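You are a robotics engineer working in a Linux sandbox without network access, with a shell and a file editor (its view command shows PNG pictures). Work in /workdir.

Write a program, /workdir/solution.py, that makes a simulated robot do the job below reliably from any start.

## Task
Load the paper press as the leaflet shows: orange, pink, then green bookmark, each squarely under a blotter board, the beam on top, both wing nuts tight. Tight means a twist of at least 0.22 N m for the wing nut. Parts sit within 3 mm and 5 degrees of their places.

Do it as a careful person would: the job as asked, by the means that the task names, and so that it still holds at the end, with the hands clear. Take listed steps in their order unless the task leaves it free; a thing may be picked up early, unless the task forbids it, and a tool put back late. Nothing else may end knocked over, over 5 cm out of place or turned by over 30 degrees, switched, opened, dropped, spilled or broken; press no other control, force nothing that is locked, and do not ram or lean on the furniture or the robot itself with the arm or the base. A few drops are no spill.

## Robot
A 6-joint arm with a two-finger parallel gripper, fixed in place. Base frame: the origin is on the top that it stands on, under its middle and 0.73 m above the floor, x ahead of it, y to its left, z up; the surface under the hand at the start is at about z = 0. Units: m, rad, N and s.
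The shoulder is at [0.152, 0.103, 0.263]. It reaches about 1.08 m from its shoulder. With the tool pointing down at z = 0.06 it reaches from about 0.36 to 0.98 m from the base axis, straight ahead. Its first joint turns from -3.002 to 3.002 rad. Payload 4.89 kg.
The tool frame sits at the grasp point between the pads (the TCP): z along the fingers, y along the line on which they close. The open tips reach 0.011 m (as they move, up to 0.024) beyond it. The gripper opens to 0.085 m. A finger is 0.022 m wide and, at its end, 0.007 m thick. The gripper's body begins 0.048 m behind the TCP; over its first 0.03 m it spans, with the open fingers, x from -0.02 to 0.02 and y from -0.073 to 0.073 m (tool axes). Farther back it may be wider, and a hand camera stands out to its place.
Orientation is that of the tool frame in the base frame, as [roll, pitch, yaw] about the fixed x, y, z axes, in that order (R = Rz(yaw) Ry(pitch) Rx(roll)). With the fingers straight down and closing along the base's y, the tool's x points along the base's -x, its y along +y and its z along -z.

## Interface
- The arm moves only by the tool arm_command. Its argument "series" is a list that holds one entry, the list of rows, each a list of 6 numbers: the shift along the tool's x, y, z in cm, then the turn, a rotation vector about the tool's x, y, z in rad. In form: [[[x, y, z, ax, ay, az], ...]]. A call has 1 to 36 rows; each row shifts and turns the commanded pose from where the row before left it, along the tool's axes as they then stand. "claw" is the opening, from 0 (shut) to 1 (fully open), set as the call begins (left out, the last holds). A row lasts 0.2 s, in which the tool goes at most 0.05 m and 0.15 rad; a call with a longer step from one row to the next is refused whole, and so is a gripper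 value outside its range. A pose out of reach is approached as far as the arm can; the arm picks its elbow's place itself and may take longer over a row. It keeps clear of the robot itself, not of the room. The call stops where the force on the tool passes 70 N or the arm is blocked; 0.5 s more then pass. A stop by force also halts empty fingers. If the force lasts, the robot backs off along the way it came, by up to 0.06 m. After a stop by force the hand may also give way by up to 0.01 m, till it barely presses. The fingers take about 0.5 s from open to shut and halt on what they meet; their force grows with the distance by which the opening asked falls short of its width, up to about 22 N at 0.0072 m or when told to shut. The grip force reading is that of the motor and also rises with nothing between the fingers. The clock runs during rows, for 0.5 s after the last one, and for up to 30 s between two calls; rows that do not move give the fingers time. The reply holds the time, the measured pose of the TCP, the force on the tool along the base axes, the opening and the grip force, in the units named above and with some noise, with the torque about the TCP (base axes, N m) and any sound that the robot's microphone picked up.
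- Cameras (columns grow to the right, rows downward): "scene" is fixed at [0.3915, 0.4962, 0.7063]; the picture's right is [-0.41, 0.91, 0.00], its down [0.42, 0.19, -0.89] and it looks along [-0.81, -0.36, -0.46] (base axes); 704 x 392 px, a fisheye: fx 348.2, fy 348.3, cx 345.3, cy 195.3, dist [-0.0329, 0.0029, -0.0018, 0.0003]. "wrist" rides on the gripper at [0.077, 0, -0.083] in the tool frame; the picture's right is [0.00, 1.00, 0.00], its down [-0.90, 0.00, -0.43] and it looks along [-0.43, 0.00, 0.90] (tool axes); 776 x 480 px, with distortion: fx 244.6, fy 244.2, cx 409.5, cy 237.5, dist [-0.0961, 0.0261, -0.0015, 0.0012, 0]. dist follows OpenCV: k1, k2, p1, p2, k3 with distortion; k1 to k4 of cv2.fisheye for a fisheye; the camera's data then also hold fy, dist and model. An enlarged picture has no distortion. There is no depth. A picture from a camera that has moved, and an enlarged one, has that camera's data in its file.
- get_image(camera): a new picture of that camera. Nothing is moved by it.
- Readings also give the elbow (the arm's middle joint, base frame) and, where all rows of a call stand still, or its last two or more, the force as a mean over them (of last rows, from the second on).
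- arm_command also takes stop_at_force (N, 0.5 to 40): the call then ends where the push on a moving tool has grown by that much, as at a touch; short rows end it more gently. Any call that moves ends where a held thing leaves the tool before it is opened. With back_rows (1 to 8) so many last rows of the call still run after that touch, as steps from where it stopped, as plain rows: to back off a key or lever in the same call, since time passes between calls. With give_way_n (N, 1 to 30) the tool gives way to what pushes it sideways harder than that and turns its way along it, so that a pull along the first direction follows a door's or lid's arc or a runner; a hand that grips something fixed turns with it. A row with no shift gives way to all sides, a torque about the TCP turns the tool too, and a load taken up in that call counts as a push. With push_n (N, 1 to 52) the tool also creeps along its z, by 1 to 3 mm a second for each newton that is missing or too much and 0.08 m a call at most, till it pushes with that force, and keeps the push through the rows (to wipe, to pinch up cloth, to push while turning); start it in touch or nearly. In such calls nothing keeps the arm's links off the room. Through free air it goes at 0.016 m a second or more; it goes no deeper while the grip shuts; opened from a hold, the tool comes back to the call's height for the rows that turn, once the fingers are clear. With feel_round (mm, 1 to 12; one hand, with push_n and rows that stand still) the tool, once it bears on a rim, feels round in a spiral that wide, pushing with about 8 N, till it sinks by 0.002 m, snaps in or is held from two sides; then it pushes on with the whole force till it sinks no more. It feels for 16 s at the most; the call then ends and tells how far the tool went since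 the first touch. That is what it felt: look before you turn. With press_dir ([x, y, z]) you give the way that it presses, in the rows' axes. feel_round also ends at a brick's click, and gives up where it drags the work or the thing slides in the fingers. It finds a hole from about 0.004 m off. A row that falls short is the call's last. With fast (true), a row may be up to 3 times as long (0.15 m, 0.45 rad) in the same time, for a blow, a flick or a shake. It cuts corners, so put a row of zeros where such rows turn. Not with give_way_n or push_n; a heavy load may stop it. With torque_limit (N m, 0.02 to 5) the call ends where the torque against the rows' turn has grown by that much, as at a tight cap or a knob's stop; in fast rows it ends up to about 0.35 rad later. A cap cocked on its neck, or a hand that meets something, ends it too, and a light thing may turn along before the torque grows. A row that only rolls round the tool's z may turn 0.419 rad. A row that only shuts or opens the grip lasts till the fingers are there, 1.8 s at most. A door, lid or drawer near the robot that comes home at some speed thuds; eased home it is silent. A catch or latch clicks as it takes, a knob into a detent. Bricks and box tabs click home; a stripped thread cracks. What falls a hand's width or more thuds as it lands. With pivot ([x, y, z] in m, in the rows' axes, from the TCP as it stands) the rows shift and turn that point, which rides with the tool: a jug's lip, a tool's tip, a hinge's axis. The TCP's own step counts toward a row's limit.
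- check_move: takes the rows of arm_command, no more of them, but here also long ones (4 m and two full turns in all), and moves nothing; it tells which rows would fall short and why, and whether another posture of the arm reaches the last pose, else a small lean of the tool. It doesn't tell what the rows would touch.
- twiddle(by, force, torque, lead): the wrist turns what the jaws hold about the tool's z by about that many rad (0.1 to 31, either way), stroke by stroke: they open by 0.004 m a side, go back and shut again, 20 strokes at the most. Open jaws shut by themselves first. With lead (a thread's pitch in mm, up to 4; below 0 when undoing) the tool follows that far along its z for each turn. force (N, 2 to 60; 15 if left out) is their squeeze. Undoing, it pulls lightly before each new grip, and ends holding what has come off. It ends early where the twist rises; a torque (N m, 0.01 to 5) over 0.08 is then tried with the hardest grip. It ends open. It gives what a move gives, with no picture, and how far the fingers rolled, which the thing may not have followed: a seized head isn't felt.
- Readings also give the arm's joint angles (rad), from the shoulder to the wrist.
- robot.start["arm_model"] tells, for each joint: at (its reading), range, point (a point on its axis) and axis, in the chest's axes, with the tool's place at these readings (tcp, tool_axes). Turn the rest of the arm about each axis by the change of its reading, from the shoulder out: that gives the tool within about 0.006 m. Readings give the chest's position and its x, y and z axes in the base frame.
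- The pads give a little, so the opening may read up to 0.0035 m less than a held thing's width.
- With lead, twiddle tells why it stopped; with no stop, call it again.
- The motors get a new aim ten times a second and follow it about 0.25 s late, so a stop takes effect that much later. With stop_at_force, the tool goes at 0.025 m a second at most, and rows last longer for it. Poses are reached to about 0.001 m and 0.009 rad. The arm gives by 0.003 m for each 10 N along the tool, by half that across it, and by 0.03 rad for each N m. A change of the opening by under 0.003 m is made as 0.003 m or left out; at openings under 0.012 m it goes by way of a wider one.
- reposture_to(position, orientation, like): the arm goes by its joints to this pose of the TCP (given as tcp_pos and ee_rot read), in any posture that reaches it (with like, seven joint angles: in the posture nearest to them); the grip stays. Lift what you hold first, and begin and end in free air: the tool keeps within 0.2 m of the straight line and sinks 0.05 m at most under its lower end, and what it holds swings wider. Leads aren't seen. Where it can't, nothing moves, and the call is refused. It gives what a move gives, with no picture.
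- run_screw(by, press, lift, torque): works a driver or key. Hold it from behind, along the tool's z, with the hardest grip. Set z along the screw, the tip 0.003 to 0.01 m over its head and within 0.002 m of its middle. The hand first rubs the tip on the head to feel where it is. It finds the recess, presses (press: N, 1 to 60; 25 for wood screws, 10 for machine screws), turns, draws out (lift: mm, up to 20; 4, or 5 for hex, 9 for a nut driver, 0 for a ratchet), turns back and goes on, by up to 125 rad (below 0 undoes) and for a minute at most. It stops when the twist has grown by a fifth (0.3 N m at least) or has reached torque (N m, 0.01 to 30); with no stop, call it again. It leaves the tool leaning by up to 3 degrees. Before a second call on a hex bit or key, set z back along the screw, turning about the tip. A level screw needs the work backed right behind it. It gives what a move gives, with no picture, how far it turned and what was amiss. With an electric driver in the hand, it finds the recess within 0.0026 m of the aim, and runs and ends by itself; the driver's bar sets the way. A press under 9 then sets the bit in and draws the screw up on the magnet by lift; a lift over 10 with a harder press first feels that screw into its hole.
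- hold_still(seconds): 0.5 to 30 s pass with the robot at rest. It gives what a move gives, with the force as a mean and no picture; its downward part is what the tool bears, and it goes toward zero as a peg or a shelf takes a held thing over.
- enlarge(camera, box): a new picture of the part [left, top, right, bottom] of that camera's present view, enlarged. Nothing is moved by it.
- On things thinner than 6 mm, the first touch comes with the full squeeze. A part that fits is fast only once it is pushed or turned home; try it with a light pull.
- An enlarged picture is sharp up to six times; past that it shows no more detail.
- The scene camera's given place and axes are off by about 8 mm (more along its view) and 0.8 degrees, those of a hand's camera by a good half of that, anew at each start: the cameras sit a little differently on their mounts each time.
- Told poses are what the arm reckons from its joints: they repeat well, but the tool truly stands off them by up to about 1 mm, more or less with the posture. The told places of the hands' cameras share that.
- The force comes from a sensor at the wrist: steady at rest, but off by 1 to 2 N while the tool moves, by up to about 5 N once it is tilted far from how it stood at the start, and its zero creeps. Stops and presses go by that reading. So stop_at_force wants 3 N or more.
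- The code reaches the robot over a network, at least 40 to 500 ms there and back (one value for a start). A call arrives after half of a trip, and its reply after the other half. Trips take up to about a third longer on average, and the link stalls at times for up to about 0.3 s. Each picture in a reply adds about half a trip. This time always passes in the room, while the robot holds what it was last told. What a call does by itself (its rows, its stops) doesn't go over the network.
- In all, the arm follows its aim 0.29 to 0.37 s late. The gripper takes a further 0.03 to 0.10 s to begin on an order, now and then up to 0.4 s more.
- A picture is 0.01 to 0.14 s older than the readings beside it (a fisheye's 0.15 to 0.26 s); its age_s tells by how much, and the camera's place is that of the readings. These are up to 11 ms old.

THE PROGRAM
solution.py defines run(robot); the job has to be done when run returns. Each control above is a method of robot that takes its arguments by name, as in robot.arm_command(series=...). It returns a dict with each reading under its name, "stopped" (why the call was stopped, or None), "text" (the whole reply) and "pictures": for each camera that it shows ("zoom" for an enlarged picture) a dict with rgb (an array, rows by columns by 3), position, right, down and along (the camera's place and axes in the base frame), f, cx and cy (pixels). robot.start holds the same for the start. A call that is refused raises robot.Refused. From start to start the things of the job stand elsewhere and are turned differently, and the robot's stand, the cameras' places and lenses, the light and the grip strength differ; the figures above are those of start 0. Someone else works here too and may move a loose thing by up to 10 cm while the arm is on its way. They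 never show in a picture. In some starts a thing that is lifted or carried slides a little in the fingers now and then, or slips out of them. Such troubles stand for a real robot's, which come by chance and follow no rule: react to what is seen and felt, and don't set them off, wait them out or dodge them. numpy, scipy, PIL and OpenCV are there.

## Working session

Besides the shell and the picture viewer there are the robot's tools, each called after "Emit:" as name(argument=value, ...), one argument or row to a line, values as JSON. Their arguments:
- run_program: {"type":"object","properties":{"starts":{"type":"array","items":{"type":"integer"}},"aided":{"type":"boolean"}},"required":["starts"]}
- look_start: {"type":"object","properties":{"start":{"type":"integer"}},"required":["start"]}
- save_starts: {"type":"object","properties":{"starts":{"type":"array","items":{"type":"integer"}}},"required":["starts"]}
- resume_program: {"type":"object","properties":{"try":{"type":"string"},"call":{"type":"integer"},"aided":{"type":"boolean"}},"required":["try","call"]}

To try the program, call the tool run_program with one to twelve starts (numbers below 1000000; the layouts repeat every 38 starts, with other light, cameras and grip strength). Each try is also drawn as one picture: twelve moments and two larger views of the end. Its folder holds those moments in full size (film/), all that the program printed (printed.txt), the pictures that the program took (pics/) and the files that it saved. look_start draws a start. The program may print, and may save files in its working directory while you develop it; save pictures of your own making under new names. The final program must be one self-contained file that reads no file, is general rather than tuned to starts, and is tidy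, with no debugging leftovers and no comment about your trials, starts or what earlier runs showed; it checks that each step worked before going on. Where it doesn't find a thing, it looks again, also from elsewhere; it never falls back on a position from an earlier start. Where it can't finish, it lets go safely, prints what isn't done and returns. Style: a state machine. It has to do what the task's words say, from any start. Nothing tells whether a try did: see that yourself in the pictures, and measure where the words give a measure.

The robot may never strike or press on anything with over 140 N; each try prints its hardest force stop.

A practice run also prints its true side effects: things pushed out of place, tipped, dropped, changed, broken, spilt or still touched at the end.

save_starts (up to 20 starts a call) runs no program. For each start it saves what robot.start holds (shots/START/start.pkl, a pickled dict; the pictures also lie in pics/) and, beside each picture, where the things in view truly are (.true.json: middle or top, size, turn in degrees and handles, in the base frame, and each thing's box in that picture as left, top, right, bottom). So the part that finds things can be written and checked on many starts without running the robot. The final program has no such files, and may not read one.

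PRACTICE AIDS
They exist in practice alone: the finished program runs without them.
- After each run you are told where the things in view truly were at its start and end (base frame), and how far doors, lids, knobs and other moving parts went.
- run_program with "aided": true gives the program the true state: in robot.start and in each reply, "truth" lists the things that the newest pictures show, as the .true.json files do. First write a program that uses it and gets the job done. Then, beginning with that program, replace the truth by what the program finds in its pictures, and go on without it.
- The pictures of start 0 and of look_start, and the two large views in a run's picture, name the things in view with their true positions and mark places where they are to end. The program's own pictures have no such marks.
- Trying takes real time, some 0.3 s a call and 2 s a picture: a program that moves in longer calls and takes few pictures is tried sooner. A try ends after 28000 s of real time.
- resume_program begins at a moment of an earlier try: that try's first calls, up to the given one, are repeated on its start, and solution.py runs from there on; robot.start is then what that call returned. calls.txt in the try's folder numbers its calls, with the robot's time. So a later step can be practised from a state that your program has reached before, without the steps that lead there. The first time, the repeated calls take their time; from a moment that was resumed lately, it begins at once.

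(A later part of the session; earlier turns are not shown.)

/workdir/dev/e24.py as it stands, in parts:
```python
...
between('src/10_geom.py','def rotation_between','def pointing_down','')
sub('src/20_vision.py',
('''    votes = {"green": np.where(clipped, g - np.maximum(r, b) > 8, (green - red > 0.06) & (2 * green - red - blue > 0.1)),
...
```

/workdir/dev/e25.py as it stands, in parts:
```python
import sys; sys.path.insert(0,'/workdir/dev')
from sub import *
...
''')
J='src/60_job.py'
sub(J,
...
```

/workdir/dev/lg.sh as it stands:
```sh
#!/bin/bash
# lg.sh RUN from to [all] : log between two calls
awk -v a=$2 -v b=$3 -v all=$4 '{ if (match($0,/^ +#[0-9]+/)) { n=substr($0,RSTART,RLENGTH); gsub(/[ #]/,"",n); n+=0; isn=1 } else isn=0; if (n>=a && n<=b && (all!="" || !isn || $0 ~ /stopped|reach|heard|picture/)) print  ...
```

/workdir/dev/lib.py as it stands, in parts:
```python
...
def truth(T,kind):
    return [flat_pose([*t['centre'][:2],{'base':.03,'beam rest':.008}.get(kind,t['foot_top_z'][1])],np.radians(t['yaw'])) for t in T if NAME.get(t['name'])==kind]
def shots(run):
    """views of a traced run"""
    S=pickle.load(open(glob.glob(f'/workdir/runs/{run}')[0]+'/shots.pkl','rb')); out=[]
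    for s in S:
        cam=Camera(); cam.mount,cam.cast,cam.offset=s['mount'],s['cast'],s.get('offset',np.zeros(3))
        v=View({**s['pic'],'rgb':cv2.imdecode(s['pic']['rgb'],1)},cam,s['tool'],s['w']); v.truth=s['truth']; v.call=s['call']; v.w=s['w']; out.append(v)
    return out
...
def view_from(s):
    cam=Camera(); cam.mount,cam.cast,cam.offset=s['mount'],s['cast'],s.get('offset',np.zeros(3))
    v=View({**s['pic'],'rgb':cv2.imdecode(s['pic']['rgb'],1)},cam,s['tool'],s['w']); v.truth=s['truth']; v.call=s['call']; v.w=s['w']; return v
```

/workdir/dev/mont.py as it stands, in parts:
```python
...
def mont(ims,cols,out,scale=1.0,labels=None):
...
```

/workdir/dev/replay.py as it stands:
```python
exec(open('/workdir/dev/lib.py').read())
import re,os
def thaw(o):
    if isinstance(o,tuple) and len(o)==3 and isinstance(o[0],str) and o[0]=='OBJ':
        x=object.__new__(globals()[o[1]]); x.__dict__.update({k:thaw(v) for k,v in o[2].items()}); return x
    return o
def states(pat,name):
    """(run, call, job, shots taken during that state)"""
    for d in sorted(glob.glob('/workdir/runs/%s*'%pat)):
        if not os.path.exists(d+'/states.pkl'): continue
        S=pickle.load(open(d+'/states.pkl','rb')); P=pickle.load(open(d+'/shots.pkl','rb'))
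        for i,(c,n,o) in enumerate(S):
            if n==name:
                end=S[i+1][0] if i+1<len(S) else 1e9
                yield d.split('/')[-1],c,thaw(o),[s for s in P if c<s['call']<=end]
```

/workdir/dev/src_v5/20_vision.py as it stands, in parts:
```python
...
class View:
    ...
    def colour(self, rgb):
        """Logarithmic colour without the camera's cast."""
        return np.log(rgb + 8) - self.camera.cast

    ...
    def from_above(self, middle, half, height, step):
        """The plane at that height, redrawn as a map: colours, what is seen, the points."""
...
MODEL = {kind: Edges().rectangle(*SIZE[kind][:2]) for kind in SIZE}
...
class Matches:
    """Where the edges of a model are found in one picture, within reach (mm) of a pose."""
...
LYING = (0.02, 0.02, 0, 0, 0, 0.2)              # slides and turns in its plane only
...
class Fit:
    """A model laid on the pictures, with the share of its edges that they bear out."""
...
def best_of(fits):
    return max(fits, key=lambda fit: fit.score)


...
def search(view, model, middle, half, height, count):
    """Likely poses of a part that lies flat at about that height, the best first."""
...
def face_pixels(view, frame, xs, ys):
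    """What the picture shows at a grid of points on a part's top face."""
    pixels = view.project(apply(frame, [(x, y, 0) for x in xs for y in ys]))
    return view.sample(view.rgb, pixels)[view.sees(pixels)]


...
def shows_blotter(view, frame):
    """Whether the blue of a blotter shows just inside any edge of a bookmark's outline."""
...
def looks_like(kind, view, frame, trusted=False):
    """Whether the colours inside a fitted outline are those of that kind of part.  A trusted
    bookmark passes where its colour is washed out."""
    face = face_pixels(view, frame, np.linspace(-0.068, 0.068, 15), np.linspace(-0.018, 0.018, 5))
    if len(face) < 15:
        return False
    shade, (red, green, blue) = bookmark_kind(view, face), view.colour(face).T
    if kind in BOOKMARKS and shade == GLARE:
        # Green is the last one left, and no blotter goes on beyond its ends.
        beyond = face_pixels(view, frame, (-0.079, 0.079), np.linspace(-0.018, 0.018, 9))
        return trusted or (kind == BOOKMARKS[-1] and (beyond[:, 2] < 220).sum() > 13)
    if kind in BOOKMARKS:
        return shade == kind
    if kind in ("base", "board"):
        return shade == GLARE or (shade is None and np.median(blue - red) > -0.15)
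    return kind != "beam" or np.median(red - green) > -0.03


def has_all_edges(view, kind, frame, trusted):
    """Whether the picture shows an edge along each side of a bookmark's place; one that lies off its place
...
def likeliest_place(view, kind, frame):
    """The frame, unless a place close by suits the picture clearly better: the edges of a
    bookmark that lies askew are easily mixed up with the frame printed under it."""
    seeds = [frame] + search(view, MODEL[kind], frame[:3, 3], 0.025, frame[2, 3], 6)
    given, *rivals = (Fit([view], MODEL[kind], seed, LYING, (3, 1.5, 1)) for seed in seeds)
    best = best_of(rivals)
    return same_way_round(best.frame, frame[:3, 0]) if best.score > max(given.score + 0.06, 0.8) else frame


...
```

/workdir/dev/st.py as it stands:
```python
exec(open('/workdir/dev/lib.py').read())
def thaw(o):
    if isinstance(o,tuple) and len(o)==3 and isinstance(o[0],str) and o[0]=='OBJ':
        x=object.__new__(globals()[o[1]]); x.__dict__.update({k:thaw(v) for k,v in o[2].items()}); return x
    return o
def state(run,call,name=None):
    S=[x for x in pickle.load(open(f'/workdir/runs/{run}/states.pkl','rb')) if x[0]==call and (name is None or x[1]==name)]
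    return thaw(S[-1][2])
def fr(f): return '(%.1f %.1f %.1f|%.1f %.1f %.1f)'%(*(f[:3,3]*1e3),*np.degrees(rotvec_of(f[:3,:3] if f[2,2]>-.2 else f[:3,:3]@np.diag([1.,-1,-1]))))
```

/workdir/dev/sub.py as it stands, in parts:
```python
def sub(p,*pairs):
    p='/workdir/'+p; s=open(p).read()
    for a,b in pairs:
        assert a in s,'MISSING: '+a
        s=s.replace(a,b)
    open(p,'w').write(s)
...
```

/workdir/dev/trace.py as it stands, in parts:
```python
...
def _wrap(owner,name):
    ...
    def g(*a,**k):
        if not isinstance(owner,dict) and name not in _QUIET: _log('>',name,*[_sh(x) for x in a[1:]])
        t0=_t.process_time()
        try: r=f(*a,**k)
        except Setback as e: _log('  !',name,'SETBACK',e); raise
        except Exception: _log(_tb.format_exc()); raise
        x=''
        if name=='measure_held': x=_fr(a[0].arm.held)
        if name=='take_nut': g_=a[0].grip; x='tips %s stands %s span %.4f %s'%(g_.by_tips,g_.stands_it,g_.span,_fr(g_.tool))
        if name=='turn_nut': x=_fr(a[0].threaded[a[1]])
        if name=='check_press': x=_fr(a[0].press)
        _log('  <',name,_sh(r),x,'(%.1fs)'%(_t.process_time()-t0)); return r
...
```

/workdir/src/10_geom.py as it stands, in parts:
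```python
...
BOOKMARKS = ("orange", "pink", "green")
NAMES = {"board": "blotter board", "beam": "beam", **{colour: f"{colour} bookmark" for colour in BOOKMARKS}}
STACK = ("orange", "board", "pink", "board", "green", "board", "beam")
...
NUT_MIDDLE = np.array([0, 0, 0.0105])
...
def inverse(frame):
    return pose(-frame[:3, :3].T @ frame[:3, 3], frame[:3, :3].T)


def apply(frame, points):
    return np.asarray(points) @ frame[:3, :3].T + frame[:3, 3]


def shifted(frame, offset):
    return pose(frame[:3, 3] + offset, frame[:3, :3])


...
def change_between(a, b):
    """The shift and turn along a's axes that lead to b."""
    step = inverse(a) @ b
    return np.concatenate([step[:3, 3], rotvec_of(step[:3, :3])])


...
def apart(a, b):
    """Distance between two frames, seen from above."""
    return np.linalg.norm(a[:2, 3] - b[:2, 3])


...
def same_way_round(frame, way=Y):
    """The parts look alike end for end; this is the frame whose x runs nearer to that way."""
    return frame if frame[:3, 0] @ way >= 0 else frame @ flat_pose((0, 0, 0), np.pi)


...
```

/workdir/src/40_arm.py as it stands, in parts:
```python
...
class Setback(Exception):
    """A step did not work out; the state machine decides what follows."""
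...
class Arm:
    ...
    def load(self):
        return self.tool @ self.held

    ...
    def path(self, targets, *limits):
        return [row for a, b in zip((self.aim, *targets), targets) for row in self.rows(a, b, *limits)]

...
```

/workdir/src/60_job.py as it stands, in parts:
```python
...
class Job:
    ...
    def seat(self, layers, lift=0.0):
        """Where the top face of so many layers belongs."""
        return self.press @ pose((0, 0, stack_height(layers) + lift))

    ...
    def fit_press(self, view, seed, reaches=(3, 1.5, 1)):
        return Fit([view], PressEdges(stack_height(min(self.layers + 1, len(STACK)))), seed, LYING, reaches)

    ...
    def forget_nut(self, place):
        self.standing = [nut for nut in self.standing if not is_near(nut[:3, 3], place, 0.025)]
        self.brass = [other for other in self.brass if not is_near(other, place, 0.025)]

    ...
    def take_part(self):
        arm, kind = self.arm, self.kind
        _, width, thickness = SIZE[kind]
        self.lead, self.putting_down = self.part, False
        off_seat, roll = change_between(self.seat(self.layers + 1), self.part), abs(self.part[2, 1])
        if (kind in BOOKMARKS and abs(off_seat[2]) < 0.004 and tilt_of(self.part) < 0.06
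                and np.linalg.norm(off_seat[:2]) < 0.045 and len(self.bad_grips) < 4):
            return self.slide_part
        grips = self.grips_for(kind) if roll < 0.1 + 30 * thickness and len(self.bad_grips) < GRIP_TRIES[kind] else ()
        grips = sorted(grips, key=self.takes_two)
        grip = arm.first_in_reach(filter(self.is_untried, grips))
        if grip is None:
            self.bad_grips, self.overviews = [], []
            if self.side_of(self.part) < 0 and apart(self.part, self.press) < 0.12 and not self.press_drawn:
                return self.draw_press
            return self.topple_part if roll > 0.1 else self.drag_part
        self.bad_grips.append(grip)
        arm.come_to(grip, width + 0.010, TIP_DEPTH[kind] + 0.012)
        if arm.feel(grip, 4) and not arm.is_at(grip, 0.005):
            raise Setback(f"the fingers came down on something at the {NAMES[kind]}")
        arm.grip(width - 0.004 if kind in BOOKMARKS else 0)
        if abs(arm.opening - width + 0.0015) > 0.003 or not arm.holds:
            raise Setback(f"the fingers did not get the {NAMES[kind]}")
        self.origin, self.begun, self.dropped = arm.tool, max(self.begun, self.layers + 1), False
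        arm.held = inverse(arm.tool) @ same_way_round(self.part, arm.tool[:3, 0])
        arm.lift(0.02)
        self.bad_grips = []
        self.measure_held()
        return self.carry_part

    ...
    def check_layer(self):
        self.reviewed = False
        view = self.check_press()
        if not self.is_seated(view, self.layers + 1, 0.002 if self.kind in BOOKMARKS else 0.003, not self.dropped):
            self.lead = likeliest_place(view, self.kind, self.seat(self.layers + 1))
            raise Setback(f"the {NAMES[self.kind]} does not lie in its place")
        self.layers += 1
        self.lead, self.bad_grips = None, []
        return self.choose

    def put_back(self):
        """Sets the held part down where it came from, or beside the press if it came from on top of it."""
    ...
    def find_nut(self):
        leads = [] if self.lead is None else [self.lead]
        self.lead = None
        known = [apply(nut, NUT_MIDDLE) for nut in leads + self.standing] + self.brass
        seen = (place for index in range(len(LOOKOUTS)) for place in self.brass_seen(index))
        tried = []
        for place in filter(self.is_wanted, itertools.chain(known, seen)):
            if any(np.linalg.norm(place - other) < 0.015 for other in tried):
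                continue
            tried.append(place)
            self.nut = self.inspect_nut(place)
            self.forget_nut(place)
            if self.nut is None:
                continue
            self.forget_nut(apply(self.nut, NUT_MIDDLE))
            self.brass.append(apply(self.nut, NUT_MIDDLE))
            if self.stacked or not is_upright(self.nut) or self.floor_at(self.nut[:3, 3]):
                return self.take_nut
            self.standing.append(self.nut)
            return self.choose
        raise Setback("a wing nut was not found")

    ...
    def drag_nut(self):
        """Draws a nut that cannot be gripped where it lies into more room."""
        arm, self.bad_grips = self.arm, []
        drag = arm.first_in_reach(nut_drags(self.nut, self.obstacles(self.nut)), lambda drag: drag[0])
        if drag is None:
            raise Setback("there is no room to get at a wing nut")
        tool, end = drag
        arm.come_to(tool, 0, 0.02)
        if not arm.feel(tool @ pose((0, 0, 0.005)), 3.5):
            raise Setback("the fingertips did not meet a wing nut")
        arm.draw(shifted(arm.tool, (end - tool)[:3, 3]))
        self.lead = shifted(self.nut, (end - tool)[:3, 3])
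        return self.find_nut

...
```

```bash
cd /workdir && sed -i "s/if name=='take_nut': g_=a\[0\].grip;/if name=='take_nut' and a[0].grip is not None: g_=a[0].grip;/" dev/trace.py && for s in 155 161 170; do echo == $s; bash dev/lg.sh 052_start$s 26 200 | grep -E "< inspect_nut|< take_nut|< drag_nut|SETBACK|unreach|stopped|heard" | cut -c1-190; done
```

```text
== 155
 < inspect_nut (130.1 -544.5 8.6|90.3 2.7 3.6)  (2.2s)
 #36 t71.8 (131.1 -555.1 41.4|0.1 -0.1 93.8) w0.0 g19.8 F[0.1 0.3 1.2] Tz0.010 q6 -0.18 stopped in row 8: FORCE
 < drag_nut find_nut  (0.1s)
 < inspect_nut (133.5 -532.3 8.7|87.6 22.7 -3.3)  (4.5s)
 #55 t106.8 (137.4 -550.4 21.2|0.0 -0.0 -77.8) w48.1 g0.0 F[0.5 0.5 1.3] Tz0.010 q6 2.83 stopped in row 8: FORCE
 < take_nut park_nut tips True stands True span 0.0404 (137.5 -550.4 23.1|0.0 0.0 -77.5) (0.6s)
 #63 t125.1 (60.7 -530.2 25.4|53.3 -53.4 77.9) w39.1 g12.2 F[ 0.  -1.4 -0.4] Tz0.010 q6 -0.07 stopped in row 8: FORCE
 < inspect_nut (61.0 -524.4 -0.3|0.0 0.0 -18.9)  (0.4s)
 < inspect_nut (340.4 -434.7 16.9|78.5 53.6 53.5)  (3.2s)
 #82 t155.9 (350.6 -439.3 49.4|-0.1 -0.3 159.1) w0.0 g20.2 F[-0.1  0.   1.4] Tz0.010 q6 -0.88 stopped in row 8: FORCE
 < drag_nut find_nut  (0.1s)
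 < inspect_nut (311.5 -442.6 0.0|0.0 0.0 -55.2)  (0.4s)
 #95 t178.9 (60.5 -524.2 37.0|-0.1 -0.1 71.2) w0.0 g20.4 F[ 0.  -0.1  0.8] Tz0.010 q6 0.07 stopped in row 7: FORCE
 < drag_nut find_nut  (0.1s)
 < inspect_nut (96.6 -523.5 -0.0|0.0 0.0 -18.8)  (0.4s)
== 161
 < inspect_nut (147.5 -473.6 9.2|76.5 -62.7 -64.7)  (2.3s)
 #36 t72.0 (136.5 -475.7 41.4|0.2 0.0 8.5) w0.0 g28.6 F[-0.2 -0.1  0.6] Tz0.020 q6 1.30 stopped in row 8: FORCE
 < drag_nut find_nut  (0.1s)
 < inspect_nut (160.9 -502.6 8.1|-49.9 -84.2 59.5)  (2.4s)
 < take_nut park_nut tips False stands False span 0.0224 (151.1 -510.0 23.8|0.0 0.0 -81.0) (1.1s)
 #56 t117.8 (54.4 -519.9 24.7|0.2 -0.1 -179.4) w17.2 g29.2 F[-0.5 -0.1  0.6] Tz0.020 q6 -1.85 stopped in row 9: FORCE
 < inspect_nut (65.1 -526.7 7.8|47.0 -117.1 -124.5)  (3.4s)
 #69 t142.2 (60.4 -517.2 40.8|0.0 -0.0 -65.6) w0.0 g31.5 F[-0.6  0.   1.7] Tz0.020 q6 2.45 stopped in row 8: FORCE
 < drag_nut find_nut  (0.1s)
 < inspect_nut (77.4 -557.9 7.8|46.7 -117.9 -124.8)  (3.3s)
 #81 t168.3 (71.0 -544.0 21.3|0.1 -0.1 113.5) w48.0 g0.0 F[-0.2 -0.7  1.1] Tz0.010 q6 -0.64 stopped in row 8: FORCE
 < take_nut park_nut tips True stands True span 0.0398 (71.3 -543.6 22.2|0.0 0.0 113.4) (1.0s)
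 #89 t182.1 (59.8 -612.4 22.5|53.4 -53.1 78.2) w39.6 g19.1 F[ 2.5 -3.1  2.6] Tz0.320 q6 -0.06 stopped in row 8: FORCE
 < inspect_nut (60.5 -607.0 0.2|0.0 0.0 -16.3)  (0.5s)
 < inspect_nut (314.9 -530.1 8.3|34.2 96.5 74.8)  (3.5s)
 #108 t211.7 (324.3 -524.8 40.6|-0.1 0.3 -149.1) w0.0 g31.3 F[-0.5 -0.6  1.6] Tz0.030 q6 -1.87 stopped in row 8: FORCE
 < drag_nut find_nut  (0.1s)
 < inspect_nut (301.8 -560.1 9.2|32.7 96.6 74.8)  (3.0s)
== 170
 < inspect_nut (148.3 -349.3 8.1|90.5 -15.5 -16.5)  (3.0s)
 #36 t71.0 (144.5 -359.8 41.5|0.0 0.0 69.8) w0.0 g30.2 F[-0.1 -0.3  0.7] Tz0.010 q6 0.21 stopped in row 8: FORCE
 < drag_nut find_nut  (0.1s)
 < inspect_nut (150.8 -377.1 7.5|90.7 -0.6 -32.2)  (2.2s)
 #48 t95.4 (144.2 -394.7 21.6|-0.2 -0.0 -111.1) w48.3 g0.1 F[-0.5 -0.1  0.6] Tz-0.010 q6 -2.90 stopped in row 8: FORCE
 < take_nut park_nut tips True stands True span 0.0398 (144.2 -394.4 22.3|0.0 0.0 -111.2) (0.5s)
 #55 t110.0 (60.9 -531.0 67.1|53.4 -53.5 77.9) w35.3 g0.1 F[-0.4  2.1 -0.8] Tz-0.100 q6 -0.07 stopped in row 30: the held thing left the tool
 ! park_nut SETBACK the held part slipped out of the fingers
 < inspect_nut None  (0.5s)
 < inspect_nut (327.5 -615.0 8.1|-73.0 -51.9 23.9)  (3.0s)
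 #74 t136.5 (318.6 -608.1 40.7|0.0 0.1 140.2) w0.0 g33.8 F[0.1 0.4 0.6] Tz0.010 q6 -0.68 stopped in row 8: FORCE
 < drag_nut find_nut  (0.1s)
 < inspect_nut (326.6 -648.9 8.2|-73.9 -52.8 23.6)  (3.3s)
```

```bash
cd /workdir && python - <<'EOF'
import sys; sys.path.insert(0,'/workdir/dev')
from sub import *
sub('src/60_job.py',('''        self.lead = shifted(self.nut, (end - tool)[:3, 3])
''','''        self.forget_nut(apply(self.nut, NUT_MIDDLE))
        self.lead = shifted(self.nut, (end - tool)[:3, 3])
'''))
EOF
bash dev/lg.sh 047_start158 190 232 a | grep -v picture | cut -c1-170 | grep -vE "^ ?(>|==)" | head -50; echo; bash dev/lg.sh 047_start164 184 201 a | grep -v picture | cut -c1-170 | grep -vE "^ ?(>|==)"; echo;  bash dev/lg.sh 047_start173 115 137 a | grep -v picture | cut -c1-170 | grep -vE "^ ?(>|==)"
```

```text
 < measure_held 0.0009 (-0.4 -0.2 15.8|0.0 -0.0 -0.0) (0.1s)
 < take_part carry_part  (0.1s)
 < way_clear True  (0.0s)
 #192 t326.4 (139.2 -479.7 83.7|0.0 0.2 90.1) w50.1 g8.3 F[ 0.5 -0.2 -0.5] Tz-0.020 q6 -0.12
 < carry None  (0.0s)
 < is_outlined True  (0.0s)
 < press_is_unchanged True  (0.1s)
 < measure_held 0.0004 (-0.4 0.0 15.8|0.0 0.0 -0.1) (0.0s)
 < carry_part lay_part  (0.2s)
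 #195 t328.9 (245.7 -478.6 75.5|0.0 0.2 90.1) w50.1 g8.2 F[ 0.2 -0.2 -0.5] Tz-0.010 q6 0.10 
 #196 t330.2 (244.1 -479.5 75.3|0.0 0.2 90.1) w50.1 g8.4 F[ 0.2  0.2 -0.3] Tz-0.010 q6 0.10 
 #197 t331.5 (245.2 -479.7 76.2|0.0 0.2 90.1) w50.1 g9.2 F[ 0.1  0.4 -0.5] Tz0.000 q6 0.10 
 #198 t332.8 (244.9 -478.4 75.5|0.0 0.2 90.1) w50.1 g8.2 F[ 0.1 -0.4 -0.7] Tz-0.020 q6 0.10 
 < measure_held 0.0001 (-0.3 -0.0 15.8|-0.0 0.1 -0.1) (0.1s)
 < align None  (0.1s)
 #200 t334.8 (244.9 -478.8 70.5|0.0 0.2 90.1) w50.1 g8.0 F[ 0.1 -0.3  0.8] Tz-0.010 q6 0.10 stopped in row 4: FORCE
 #201 t335.9 (244.9 -478.7 70.6|0.0 0.2 90.1) w50.1 g8.3 F[0.1 0.1 0.2] Tz-0.010 q6 0.10 
 #202 t337.6 (244.9 -478.7 70.5|0.0 0.2 90.1) w64.5 g0.0 F[ 0.1  0.1 -0.3] Tz0.000 q6 0.10
 < lay_part check_layer  (0.1s)
 #203 t339.2 (244.9 -497.9 165.4|0.0 0.2 90.1) w70.5 g0.0 F[ 0.2  0.2 -0.5] Tz-0.030 q6 0.10 
 < check_press View (245.0 -479.6 29.9|0.0 0.0 90.1) (0.1s)
 < is_seated False  (0.0s)
 ! check_layer SETBACK the green bookmark does not lie in its place
 #205 t341.6 (245.0 -497.9 165.2|0.0 0.2 90.1) w82.5 g0.0 F[ 0.1  0.3 -0.6] Tz-0.030 q6 0.10
 #206 t343.0 (245.0 -497.1 205.2|0.0 0.2 90.1) w82.5 g0.1 F[ 0.3 -0.2 -0.7] Tz-0.020 q6 0.10 
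 < release None  (0.0s)
 < recover choose  (0.0s)
 #207 t344.5 (199.5 -492.0 167.3|0.1 0.1 90.1) w66.3 g0.1 F[ 0.7  0.  -0.4] Tz-0.010 q6 0.01 
 #209 t346.3 (245.2 -492.1 166.7|0.0 0.2 90.1) w66.3 g0.0 F[ 0.   0.1 -0.4] Tz-0.010 q6 0.10 
 < find_parts [(245.1 -472.4 54.9|-1.9 5.8 90.6)]  (3.5s)
 #212 t352.0 (200.7 -484.8 170.0|-0.0 0.2 90.6) w66.3 g0.2 F[ 0.6 -0.2 -0.2] Tz-0.020 q6 0.00 
 #214 t353.6 (245.1 -484.5 170.0|0.1 0.1 90.7) w66.3 g0.0 F[-0.7 -0.3 -0.4] Tz-0.010 q6 0.09 
 < find_parts []  (4.1s)
 < inspect None  (8.5s)
 #217 t362.7 (329.5 -530.6 330.3|-35.3 -0.0 -176.2) w85.2 g0.1 F[-0.7  0.8 -1.1] Tz0.010 q6 -1.16 
 < find_parts []  (1.9s)
 #219 t367.2 (329.1 -279.6 330.2|-35.3 -0.0 -176.2) w85.2 g0.0 F[-0.3  0.5 -0.8] Tz0.020 q6 -0.92 
 < find_parts [(244.1 -480.1 49.3|0.0 0.0 90.2)]  (3.2s)
 #221 t374.8 (199.2 -492.0 164.0|-0.0 -0.0 90.0) w66.3 g0.1 F[-0.2  0.3  0.2] Tz-0.020 q6 0.01 
 #223 t376.6 (244.3 -491.8 164.4|-0.0 -0.0 90.0) w66.3 g0.1 F[-0.2  0.1 -0.2] Tz-0.010 q6 0.10 
 < inspect (244.4 -478.9 51.5|0.0 0.0 90.1)  (0.2s)
 < find_part take_part  (13.8s)
 < take_part slide_part  (0.0s)
 #226 t380.6 (245.2 -479.9 153.7|-0.0 0.1 -179.8) w85.2 g0.0 F[-0.1 -0.1 -0.3] Tz0.000 q6 -1.47 
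 #227 t382.2 (244.7 -479.3 75.5|0.2 0.3 -179.9) w85.2 g0.1 F[-0.4  0.2  0. ] Tz0.000 q6 -1.47 
 #228 t384.2 (244.7 -479.2 62.4|0.2 0.1 -179.9) w85.2 g0.1 F[ 0.3 -0.2  1.2] Tz0.000 q6 -1.47 stopped in row 6: FORCE
 < put_fingertips True  (0.0s)
 #229 t385.9 (244.7 -479.3 62.2|0.2 0.1 -179.9) w85.2 g0.3 F[0.1 0.2 3.1] Tz-0.010 q6 -1.47 
 #230 t387.4 (244.4 -479.2 91.2|0.2 0.1 -179.9) w85.2 g0.0 F[ 0.   0.1 -0.6] Tz-0.020 q6 -1.47 
 < shove None  (0.0s)

 < measure_held 0.0008 (25.3 0.4 23.5|-0.0 -14.4 0.2) (0.0s)
 < take_part carry_part  (0.1s)
 < way_clear True  (0.0s)
 #186 t282.7 (140.5 -460.9 84.0|11.5 -11.1 89.7) w50.0 g9.8 F[-0.1  0.4 -0.3] Tz0.010 q6 -0.10
 < carry None  (0.0s)
 < is_outlined True  (0.0s)
 < press_is_unchanged True  (0.1s)
 < measure_held 0.0003 (25.5 0.6 23.6|-0.0 -14.4 0.2) (0.1s)
 < carry_part lay_part  (0.1s)
 #189 t284.9 (244.9 -460.8 76.3|11.4 -11.2 89.8) w50.0 g9.8 F[ 0.2 -0.5  0. ] Tz0.020 q6 0.09 
 < measure_held 0.0003 (25.4 0.7 23.6|0.0 -14.3 0.2) (0.0s)
 < align None  (0.0s)
 #191 t286.5 (244.8 -460.9 73.0|11.4 -11.2 89.8) w50.0 g9.5 F[0.3 0.  1.4] Tz0.020 q6 0.09 stopped in row 3: FORCE
 #192 t287.4 (244.8 -460.8 73.0|11.4 -11.2 89.8) w50.0 g9.9 F[0.2 0.1 1.4] Tz0.020 q6 0.09 
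 #193 t288.9 (244.8 -460.8 73.0|11.4 -11.2 89.8) w64.5 g0.0 F[0.  0.  0.7] Tz0.010 q6 0.09
 < lay_part check_layer  (0.1s)
 #194 t290.7 (245.4 -448.0 165.7|-0.2 0.0 90.2) w70.5 g0.0 F[-0.4 -0.1 -0.1] Tz-0.010 q6 0.11 
 < check_press View (245.4 -430.2 29.9|0.0 0.0 90.1) (0.1s)
 < is_seated False  (0.3s)
 ! check_layer SETBACK the green bookmark does not lie in its place
 #196 t293.0 (245.4 -447.9 165.6|-0.1 -0.1 90.2) w82.5 g0.0 F[-0.3 -0.2  0. ] Tz0.000 q6 0.11
 #197 t294.5 (245.7 -448.5 204.7|-0.1 -0.1 90.2) w82.5 g0.1 F[-0.1  0.  -0.4] Tz-0.010 q6 0.11 
 < release None  (0.0s)
 < recover choose  (0.0s)
 #198 t295.9 (200.3 -434.6 167.2|-0.2 0.0 90.2) w66.5 g0.1 F[-0.1 -0.1  0.2] Tz0.010 q6 0.01 
 #200 t297.2 (244.8 -435.4 166.3|0.0 0.0 90.3) w66.5 g0.1 F[-0.2 -0.4  0.3] Tz0.010 q6 0.11 
 < inspect (245.3 -430.4 51.2|-0.2 0.6 90.0)  (0.6s)
 < find_part take_part  (0.6s)
 < take_part slide_part  (0.0s)

 < measure_held 0.0010 (-0.5 0.5 15.9|0.0 0.1 -0.0) (0.1s)
 < take_part carry_part  (0.1s)
 < way_clear True  (0.0s)
 #117 t216.2 (140.4 -529.1 63.6|-0.1 -0.3 90.1) w50.0 g9.6 F[ 0.  -0.2 -0.2] Tz0.000 q6 -0.10
 < carry None  (0.0s)
 < is_outlined True  (0.0s)
 < press_is_unchanged True  (0.1s)
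 < measure_held 0.0003 (-0.6 0.3 15.8|0.0 0.0 0.1) (0.0s)
 < carry_part lay_part  (0.1s)
 #120 t218.9 (245.7 -529.4 55.5|-0.1 -0.3 90.1) w50.0 g9.1 F[-0.2  0.   0.1] Tz0.010 q6 0.09 
 < measure_held 0.0005 (-0.6 0.4 16.1|0.1 -0.1 -0.1) (0.1s)
 < align None  (0.1s)
 #122 t220.8 (245.6 -529.7 51.1|0.0 -0.2 90.1) w50.0 g10.4 F[-0.4  0.   0.7] Tz0.020 q6 0.09 stopped in row 4: FORCE
 #123 t221.8 (245.6 -529.7 51.1|-0.1 -0.3 90.1) w50.0 g9.4 F[-0.7 -0.2  0.3] Tz0.020 q6 0.09 
 #124 t223.5 (245.6 -529.7 51.1|-0.1 -0.3 90.1) w64.4 g0.0 F[-0.3 -0.2 -0.1] Tz0.020 q6 0.09
 < lay_part check_layer  (0.1s)
 #125 t225.2 (246.1 -547.1 165.7|0.0 -0.2 90.1) w70.4 g0.1 F[-0.1  0.  -0.2] Tz0.000 q6 0.09 
 < check_press View (245.7 -529.9 29.8|0.0 0.0 90.1) (0.1s)
 < is_outlined True  (0.0s)
 < is_seated False  (0.2s)
 ! check_layer SETBACK the orange bookmark does not lie in its place
 #127 t227.6 (246.1 -547.2 165.5|-0.1 -0.3 90.1) w82.4 g0.1 F[-0.3  0.  -0.4] Tz0.000 q6 0.09
 #128 t229.2 (246.3 -547.1 205.7|-0.1 -0.3 90.1) w82.4 g0.0 F[-0.2 -0.2 -0.5] Tz0.000 q6 0.09 
 < release None  (0.0s)
 < recover choose  (0.0s)
 #129 t230.7 (199.6 -542.0 146.6|0.2 -0.0 90.1) w66.4 g0.1 F[-0.2 -0.4 -0.1] Tz0.000 q6 0.01 
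 #131 t232.6 (245.8 -542.6 146.7|0.3 0.1 90.1) w66.4 g0.1 F[-0.6 -0.2  0. ] Tz0.010 q6 0.09 
 < find_parts [(246.0 -529.5 29.7|-1.0 2.5 90.1)]  (2.0s)
 #134 t236.6 (200.9 -541.8 144.7|0.1 0.1 90.1) w66.4 g0.0 F[ 0.1 -0.2 -0.6] Tz0.010 q6 0.01 
 #136 t238.1 (245.9 -541.5 144.5|0.3 0.1 90.1) w66.4 g0.0 F[-0.7  0.  -0.1] Tz0.000 q6 0.09 
 < inspect (246.1 -530.2 32.0|1.6 1.3 90.1)  (2.4s)
 < find_part take_part  (2.4s)
 < take_part slide_part  (0.0s)
```

```bash
cd /workdir && cat dev/t_reg.py; cat > dev/t_x.py <<'EOF'
exec(open('/workdir/dev/st.py').read())
ims=[]
for run,call in (('047_start158',204),('047_start164',195),('047_start173',126),('047_start173',145)):
    S=pickle.load(open(f'/workdir/runs/{run}/states.pkl','rb')); j=thaw([s for s in S if s[0]>=call][0][2])
    P=pickle.load(open(f'/workdir/runs/{run}/shots.pkl','rb')); v=view_from([s for s in P if s['call']==call][0])
    n=j.layers+(call!=145); kind=STACK[n-1]; seat=j.seat(n)
    f=Fit([v],MODEL[kind],seat,LYING,(3,1.5,1),0.8)
    m=Matches(v,MODEL[kind],seat,2.4)
    print(run,kind,'blot',shows_blotter(v,seat),'edges',has_all_edges(v,kind,seat,True),'likely',fr(inverse(seat)@likeliest_place(v,kind,seat)),'outl',f.score,fr(inverse(seat)@f.frame),'looks',looks_like(kind,v,seat,True),np.bincount(m.group,m.found),np.bincount(m.group,m.visible))
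    print('   face',np.median(face_pixels(v,seat,np.linspace(-.06,.06,9),[-.01,0,.01]),0),v.camera.cast)
    rgb,_,_=v.from_above(seat[:3,3],(0.04,0.1),seat[2,3],0.0003); ims.append(np.rot90(rgb))
mont(ims,2,'/workdir/pics/m.png',1.0,[158,164,173,173])
EOF
python dev/t_x.py
```

```text
exec(open('/workdir/dev/replay.py').read())
from multiprocessing import Pool
TR=sys.argv.pop(1)=="1"
def one(pat):
  R=[]
  for name in ('check_layer','carry_part'):
   for run,c,job,P in states(pat,name):
    if not P or job.layers>6 or not P[0]['truth'] or not hasattr(job.arm,'held'): continue
    v=view_from(P[0]); merit=1
    if name=='check_layer':
        f=job.fit_press(v,job.press); job.press=f.frame; merit=PressEdges.merit(f); n=job.layers+1
        verdict=job.is_seated(v,n,0.002 if job.kind in BOOKMARKS else 0.003,TR)
    else:
        n=job.layers; v.hide(around(v.tool@job.arm.held,job.kind,0.002)); verdict=job.is_outlined(v,n,0.003)
    kind=('base',*STACK)[n]; seat=job.seat(n)
    tb=truth(v.truth,'base'); tk=truth(v.truth,kind)
    if not tb: continue
    t=same_way_round(min(tk,key=lambda t:apart(t,tb[0])+5*abs(t[2,3]-seat[2,3])),seat[:3,0]) if tk else None
    e=change_between(same_way_round(tb[0],seat[:3,0]),t) if t is not None else np.full(6,9.)
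    dz=t[2,3]-seat[2,3] if t is not None else 9
    ok=np.linalg.norm(e[:2])<0.0026 and abs(e[5])<0.06 and abs(dz)<0.003
    R.append((name,run,c,kind,bool(ok),bool(verdict),np.round([e[0]*1e3,e[1]*1e3,np.degrees(e[5]),dz*1e3],1),round(merit,2),round(Fit([v],MODEL[kind],seat,LYING,(3,1.5,1)).score,2)))
  return R
with Pool(2) as p: R=sum(p.map(one,sys.argv[1:]),[])
print(len(R))
for r in R:
    if r[4]!=r[5] or r[7]<0.7 or (r[4] and r[8]<0.58) or (not r[4] and r[8]>0.38 and r[3] not in BOOKMARKS): print(*r)
047_start158 green blot True edges True likely (0.0 0.0 0.0|0.0 0.0 0.0) outl 0.921875 (0.5 0.3 0.0|0.0 0.0 0.2) looks True [22. 22. 10. 10.] [22. 22. 10. 10.]
   face [183.08 245.67 245.5 ] [-0.05  0.03  0.03]
047_start164 green blot False edges True likely (7.1 0.3 0.0|0.0 0.0 -0.0) outl 0.859375 (0.4 0.3 0.0|0.0 0.0 -0.0) looks True [22. 22. 10. 10.] [22. 22. 10. 10.]
   face [109.57 157.75 136.23] [ 0.02  0.03 -0.05]
047_start173 orange blot False edges True likely (0.0 0.0 0.0|0.0 0.0 0.0) outl 1.0 (0.0 -0.3 0.0|0.0 0.0 0.0) looks False [22. 22. 10. 10.] [22. 22. 10. 10.]
   face [224.94 210.88 147.67] [ 0.03  0.04 -0.07]
047_start173 orange blot False edges True likely (0.0 0.0 0.0|0.0 0.0 0.0) outl 0.984375 (0.2 -0.3 0.0|0.0 0.0 0.0) looks True [22. 22. 10. 10.] [22. 22. 10. 10.]
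   face [234.47 219.38 154.56] [ 0.03  0.04 -0.07]
```

View /workdir/pics/m.png

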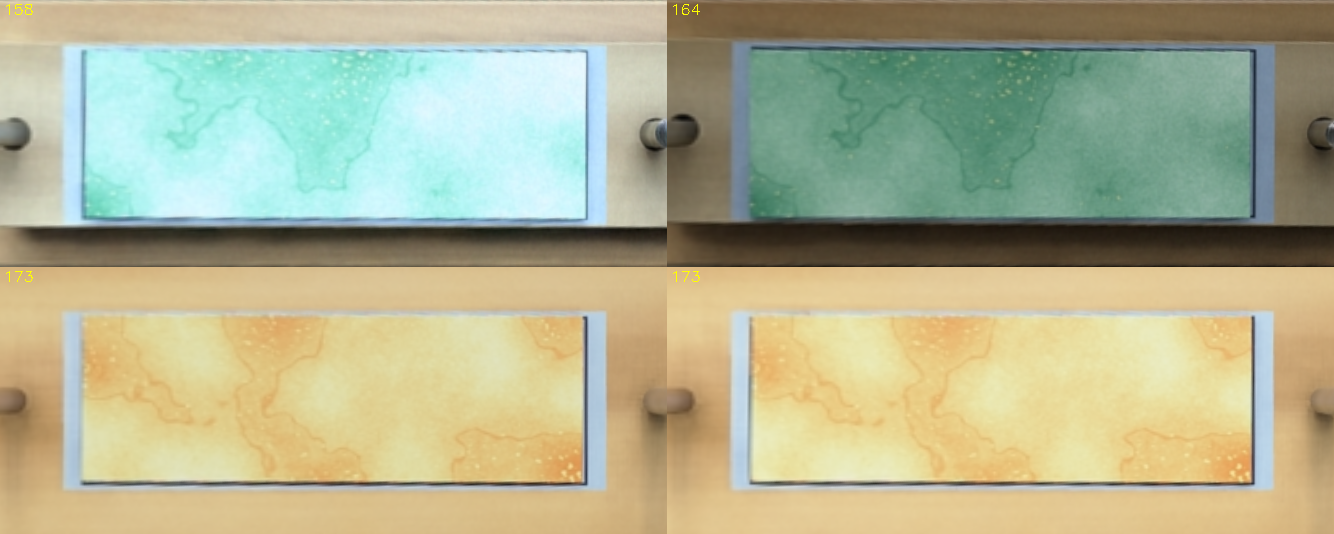

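```bash
cd /workdir && cat > dev/t_x.py <<'EOF'
exec(open('/workdir/dev/replay.py').read())
from multiprocessing import Pool
def one(pat):
  R=[]
  for run,c,job,P in states(pat,'check_layer'):
    if not P or job.layers>6 or not P[0]['truth'] or job.kind not in BOOKMARKS: continue
    v=view_from(P[0]); job.press=job.fit_press(v,job.press).frame; n=job.layers+1; kind=job.kind; seat=job.seat(n)
    tb=truth(v.truth,'base'); tk=truth(v.truth,kind)
    if not tb: continue
    e=change_between(same_way_round(tb[0],seat[:3,0]),same_way_round(tk[0],seat[:3,0])) if tk else np.full(6,9.)
    ok=np.linalg.norm(e[:2])<0.0026 and abs(e[5])<0.06
    along, across = np.linspace(-0.07, 0.07, 29), np.linspace(-0.02, 0.02, 17)
    ref=[np.median(face_pixels(v,seat,[x],across),0) for x in (-.0795,.0795)]
    best=None
    for xs, ys in ((along, [-0.0225]), (along, [0.0225]), ([-0.0725], across), ([0.0725], across)):
        rgb = face_pixels(v, seat, xs, ys)
        red, green, blue = v.colour(rgb).T
        bl = (rgb[:, 2] > rgb[:, 1] + 2) & ((blue - green > 0.12) | (rgb[:, 2] > 248)) & (green - red > 0.03)
        sh=bl.sum()/len(xs)/len(ys)
        if sh>.2 and (best is None or sh>best[0]): best=(round(sh,2),np.median(rgb[bl],0).round())
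    seeds = [seat] + search(v, MODEL[kind], seat[:3, 3], 0.025, seat[2, 3], 6)
    given, *rivals = (Fit([v], MODEL[kind], seed, LYING, (3, 1.5, 1)) for seed in seeds); b=best_of(rivals)
    riv=(round(given.score,2),round(b.score,2),b.rim.round(1),round(apart(b.frame,seat)*1e3,1)) if b.score>max(given.score+.06,.8) and apart(b.frame,seat)>.002 else None
    if best or riv: R.append((run,c,kind,'OK' if ok else 'off',np.round([e[0]*1e3,e[1]*1e3,np.degrees(e[5])],1),best,np.round(ref).ravel() if best else '',riv))
  return R
with Pool(2) as p: R=sum(p.map(one,['02','03','040','041','042','043','044','047']),[])
for r in R: print(*r)
EOF
OMP_NUM_THREADS=1 timeout 570 python dev/t_x.py | sed 's/array//g; s/, dtype=float32//g; s/np.float64//g' | cut -c1-200
```

```text
036_start11 241 pink off [ 5.   1.9 -2. ] ((1.0), ([202., 220., 239.])) [201. 203. 203. 199. 185. 215.] ((0.78), (0.94), ([0.8, 1. , 1. , 1. ]), (4.8))
036_start12 55 orange off [0. 3. 0.] None  ((0.45), (0.84), ([1., 1., 0., 1.]), (3.0))
036_start15 189 pink off [ 6. 17.  2.] ((1.0), ([ 98., 111., 131.])) [104. 117. 138. 157. 109. 130.] ((0.58), (1.0), ([1., 1., 1., 1.]), (18.9))
036_start16 45 orange off [ 2. 11. -1.] ((1.0), ([116., 141., 166.])) [121. 141. 161. 113. 138. 162.] ((0.66), (1.0), ([1., 1., 1., 1.]), (11.5))
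036_start26 55 orange off [ 1.9  3.1 -1. ] ((1.0), ([166., 181., 199.])) [180. 197. 217. 162. 177. 195.] ((0.67), (1.0), ([1., 1., 1., 1.]), (4.0))
036_start26 178 pink off [ 1.6 12.1 -2. ] ((1.0), ([172., 191., 213.])) [178. 197. 219. 162. 179. 197.] ((0.64), (1.0), ([1., 1., 1., 1.]), (12.1))
036_start8 45 orange off [-0.5 13.  -1. ] ((1.0), ([170., 194., 222.])) [181. 195. 217. 174. 198. 226.] ((0.66), (1.0), ([1., 1., 1., 1.]), (13.1))
036_start9 190 pink off [ 4. 11.  6.] ((1.0), ([185., 204., 225.])) [184. 202. 223. 187. 190. 220.] ((0.62), (1.0), ([1., 1., 1., 1.]), (12.1))
042_start56 226 pink off [-2. 75.  0.] ((1.0), ([175., 214., 241.])) [182. 211. 228. 175. 214. 241.] None
042_start75 194 pink off [ 0.3 83.1 -8. ] ((0.83), ([227., 249., 254.])) [236. 252. 250. 225. 249. 255.] None
043_start73 196 pink off [-0.9 21.1  3. ] None  ((0.62), (1.0), ([1., 1., 1., 1.]), (21.7))
043_start73 210 pink off [-0.8  4.   1. ] ((0.86), ([208., 246., 254.])) [206. 248. 255. 201. 247. 255.] ((0.62), (1.0), ([1., 1., 1., 1.]), (4.1))
047_start158 202 green OK [1. 0. 0.] ((0.52), ([206., 247., 252.])) [195. 232. 251. 188. 227. 255.] None
047_start164 193 green OK [0. 0. 0.] None  ((0.8), (0.86), ([1. , 1. , 0.2, 1. ]), (7.1))
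```

```bash
cd /workdir && python - <<'EOF'
import sys; sys.path.insert(0,'/workdir/dev')
from sub import *
sub('src/20_vision.py',
('''    along, across = np.linspace(-0.07, 0.07, 29), np.linspace(-0.02, 0.02, 17)
    for xs, ys in ((along, [-0.0225]), (along, [0.0225]), ([-0.0725], across), ([0.0725], across)):
        rgb = face_pixels(view, frame, xs, ys)
        red, green, blue = view.colour(rgb).T
        bluish = (rgb[:, 2] > rgb[:, 1] + 2) & ((blue - green > 0.12) | (rgb[:, 2] > 248)) & (green - red > 0.03)
''','''    along, across = np.linspace(-0.07, 0.07, 29), np.linspace(-0.02, 0.02, 17)
    beyond = face_pixels(view, frame, (-0.0795, 0.0795), across)[:, 1].max(initial=0)
    for xs, ys in ((along, [-0.0225]), (along, [0.0225]), ([-0.0725], across), ([0.0725], across)):
        rgb = face_pixels(view, frame, xs, ys)
        red, green, blue = view.colour(rgb).T
        clipped = (rgb[:, 2] > 248) & (rgb[:, 1] < beyond + 5)      # a washed-out green is lighter than the blotter
        bluish = (rgb[:, 2] > rgb[:, 1] + 2) & ((blue - green > 0.12) | clipped) & (green - red > 0.03)
'''),
('max(given.score + 0.06, 0.8)','max(given.score + 0.12, 0.8)'),
('''    bookmark passes where its colour is washed out."""''','''    bookmark passes where its colour is too pale to tell."""'''),
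('''        return shade == kind
''','''        return shade == kind or (trusted and shade is None and np.median(blue - red) < 0)
'''))
sub('src/60_job.py',
('''                and np.linalg.norm(off_seat[:2]) < 0.045 and len(self.bad_grips) < 4):
            return self.slide_part
''','''                and np.linalg.norm(off_seat[:2]) < 0.045 and len(self.bad_grips) < 4):
            confirmed = len(self.bad_grips) > 1 and np.linalg.norm(off_seat[:2]) < 0.0015 and abs(off_seat[5]) < 0.03
            return self.count_layer if confirmed else self.slide_part
'''),
('''            raise Setback(f"the {NAMES[self.kind]} does not lie in its place")
        self.layers += 1
''','''            raise Setback(f"the {NAMES[self.kind]} does not lie in its place")
        return self.count_layer

    def count_layer(self):
        self.layers += 1
'''))
EOF
OMP_NUM_THREADS=1 timeout 570 python dev/t_reg.py 1 036 042 043 044 047 2>&1 | cut -c1-150 | tail -30
```

```text
check_layer 036_start15 379 board True True [ 0.  -1.   0.   0.4] 0.68 0.88
check_layer 036_start2 55 orange True False [0.  2.  0.  0.2] 0.89 0.94
check_layer 036_start20 127 board True True [-1.  -1.   0.   0.1] 0.97 0.52
check_layer 036_start20 188 board True False [-1.  -1.   0.   0.1] 0.97 0.4
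carry_part 036_start15 204 pink False True [ 6.  17.   2.   0.4] 1 0.61
carry_part 036_start15 252 pink False True [ 6.  18.   1.   0.4] 1 0.55
carry_part 036_start16 60 orange False True [ 2.  11.  -1.   0.4] 1 0.62
carry_part 036_start16 84 orange False True [ 2.  11.  -1.   0.4] 1 0.64
carry_part 036_start20 149 orange True False [1.  0.  0.  0.1] 1 0.36
carry_part 036_start20 172 orange True False [1.  0.  0.  0.1] 1 0.36
carry_part 036_start20 208 orange True False [1.  0.  0.  0.1] 1 0.34
carry_part 036_start26 197 pink False True [ 1.6 12.1 -2.   0.3] 1 0.63
carry_part 036_start4 309 pink True True [ 0.  -1.   0.   0.2] 1 0.49
carry_part 036_start8 103 orange False True [-0.5 13.  -1.   0.1] 1 0.65
carry_part 036_start8 136 orange False True [-0.5 13.  -1.   0.1] 1 0.67
carry_part 036_start8 467 board True True [ 0.  -1.   0.   0.1] 1 0.51
carry_part 036_start9 226 pink False True [ 4.  11.   6.   0.3] 1 0.5
check_layer 042_start42 282 beam True True [ 0. -1.  0. -0.] 0.96 0.53
check_layer 042_start75 400 beam True True [0.  0.  0.  0.7] 0.95 0.56
carry_part 042_start49 279 green True False [ 0.  0.  0. -0.] 1 0.02
carry_part 042_start73 216 pink False True [-0.9 21.1  3.   0.4] 1 0.63
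check_layer 044_start123 229 pink False True [-4.3 12.6  7.   2.2] 0.17 0.75
check_layer 044_start39 193 pink True True [-1.  -0.   0.   0.5] 0.94 0.52
check_layer 044_start64 271 beam True True [0.  0.  0.  0.2] 0.57 0.59
check_layer 047_start155 257 beam True True [0.  0.  0.  0.3] 0.93 0.46
check_layer 047_start176 340 beam False True [-0.1 -1.   0.  11.7] 0.93 0.57
check_layer 047_start179 266 beam False True [ 0.   0.   0.  11.4] 0.82 0.57
check_layer 047_start185 289 beam False True [ 0.  -1.   0.  11.2] 0.79 0.45
carry_part 047_start179 169 pink True True [0.  0.  0.  0.4] 1 0.54
carry_part 047_start179 222 green True True [0.  0.  0.  0.4] 1 0.54
```

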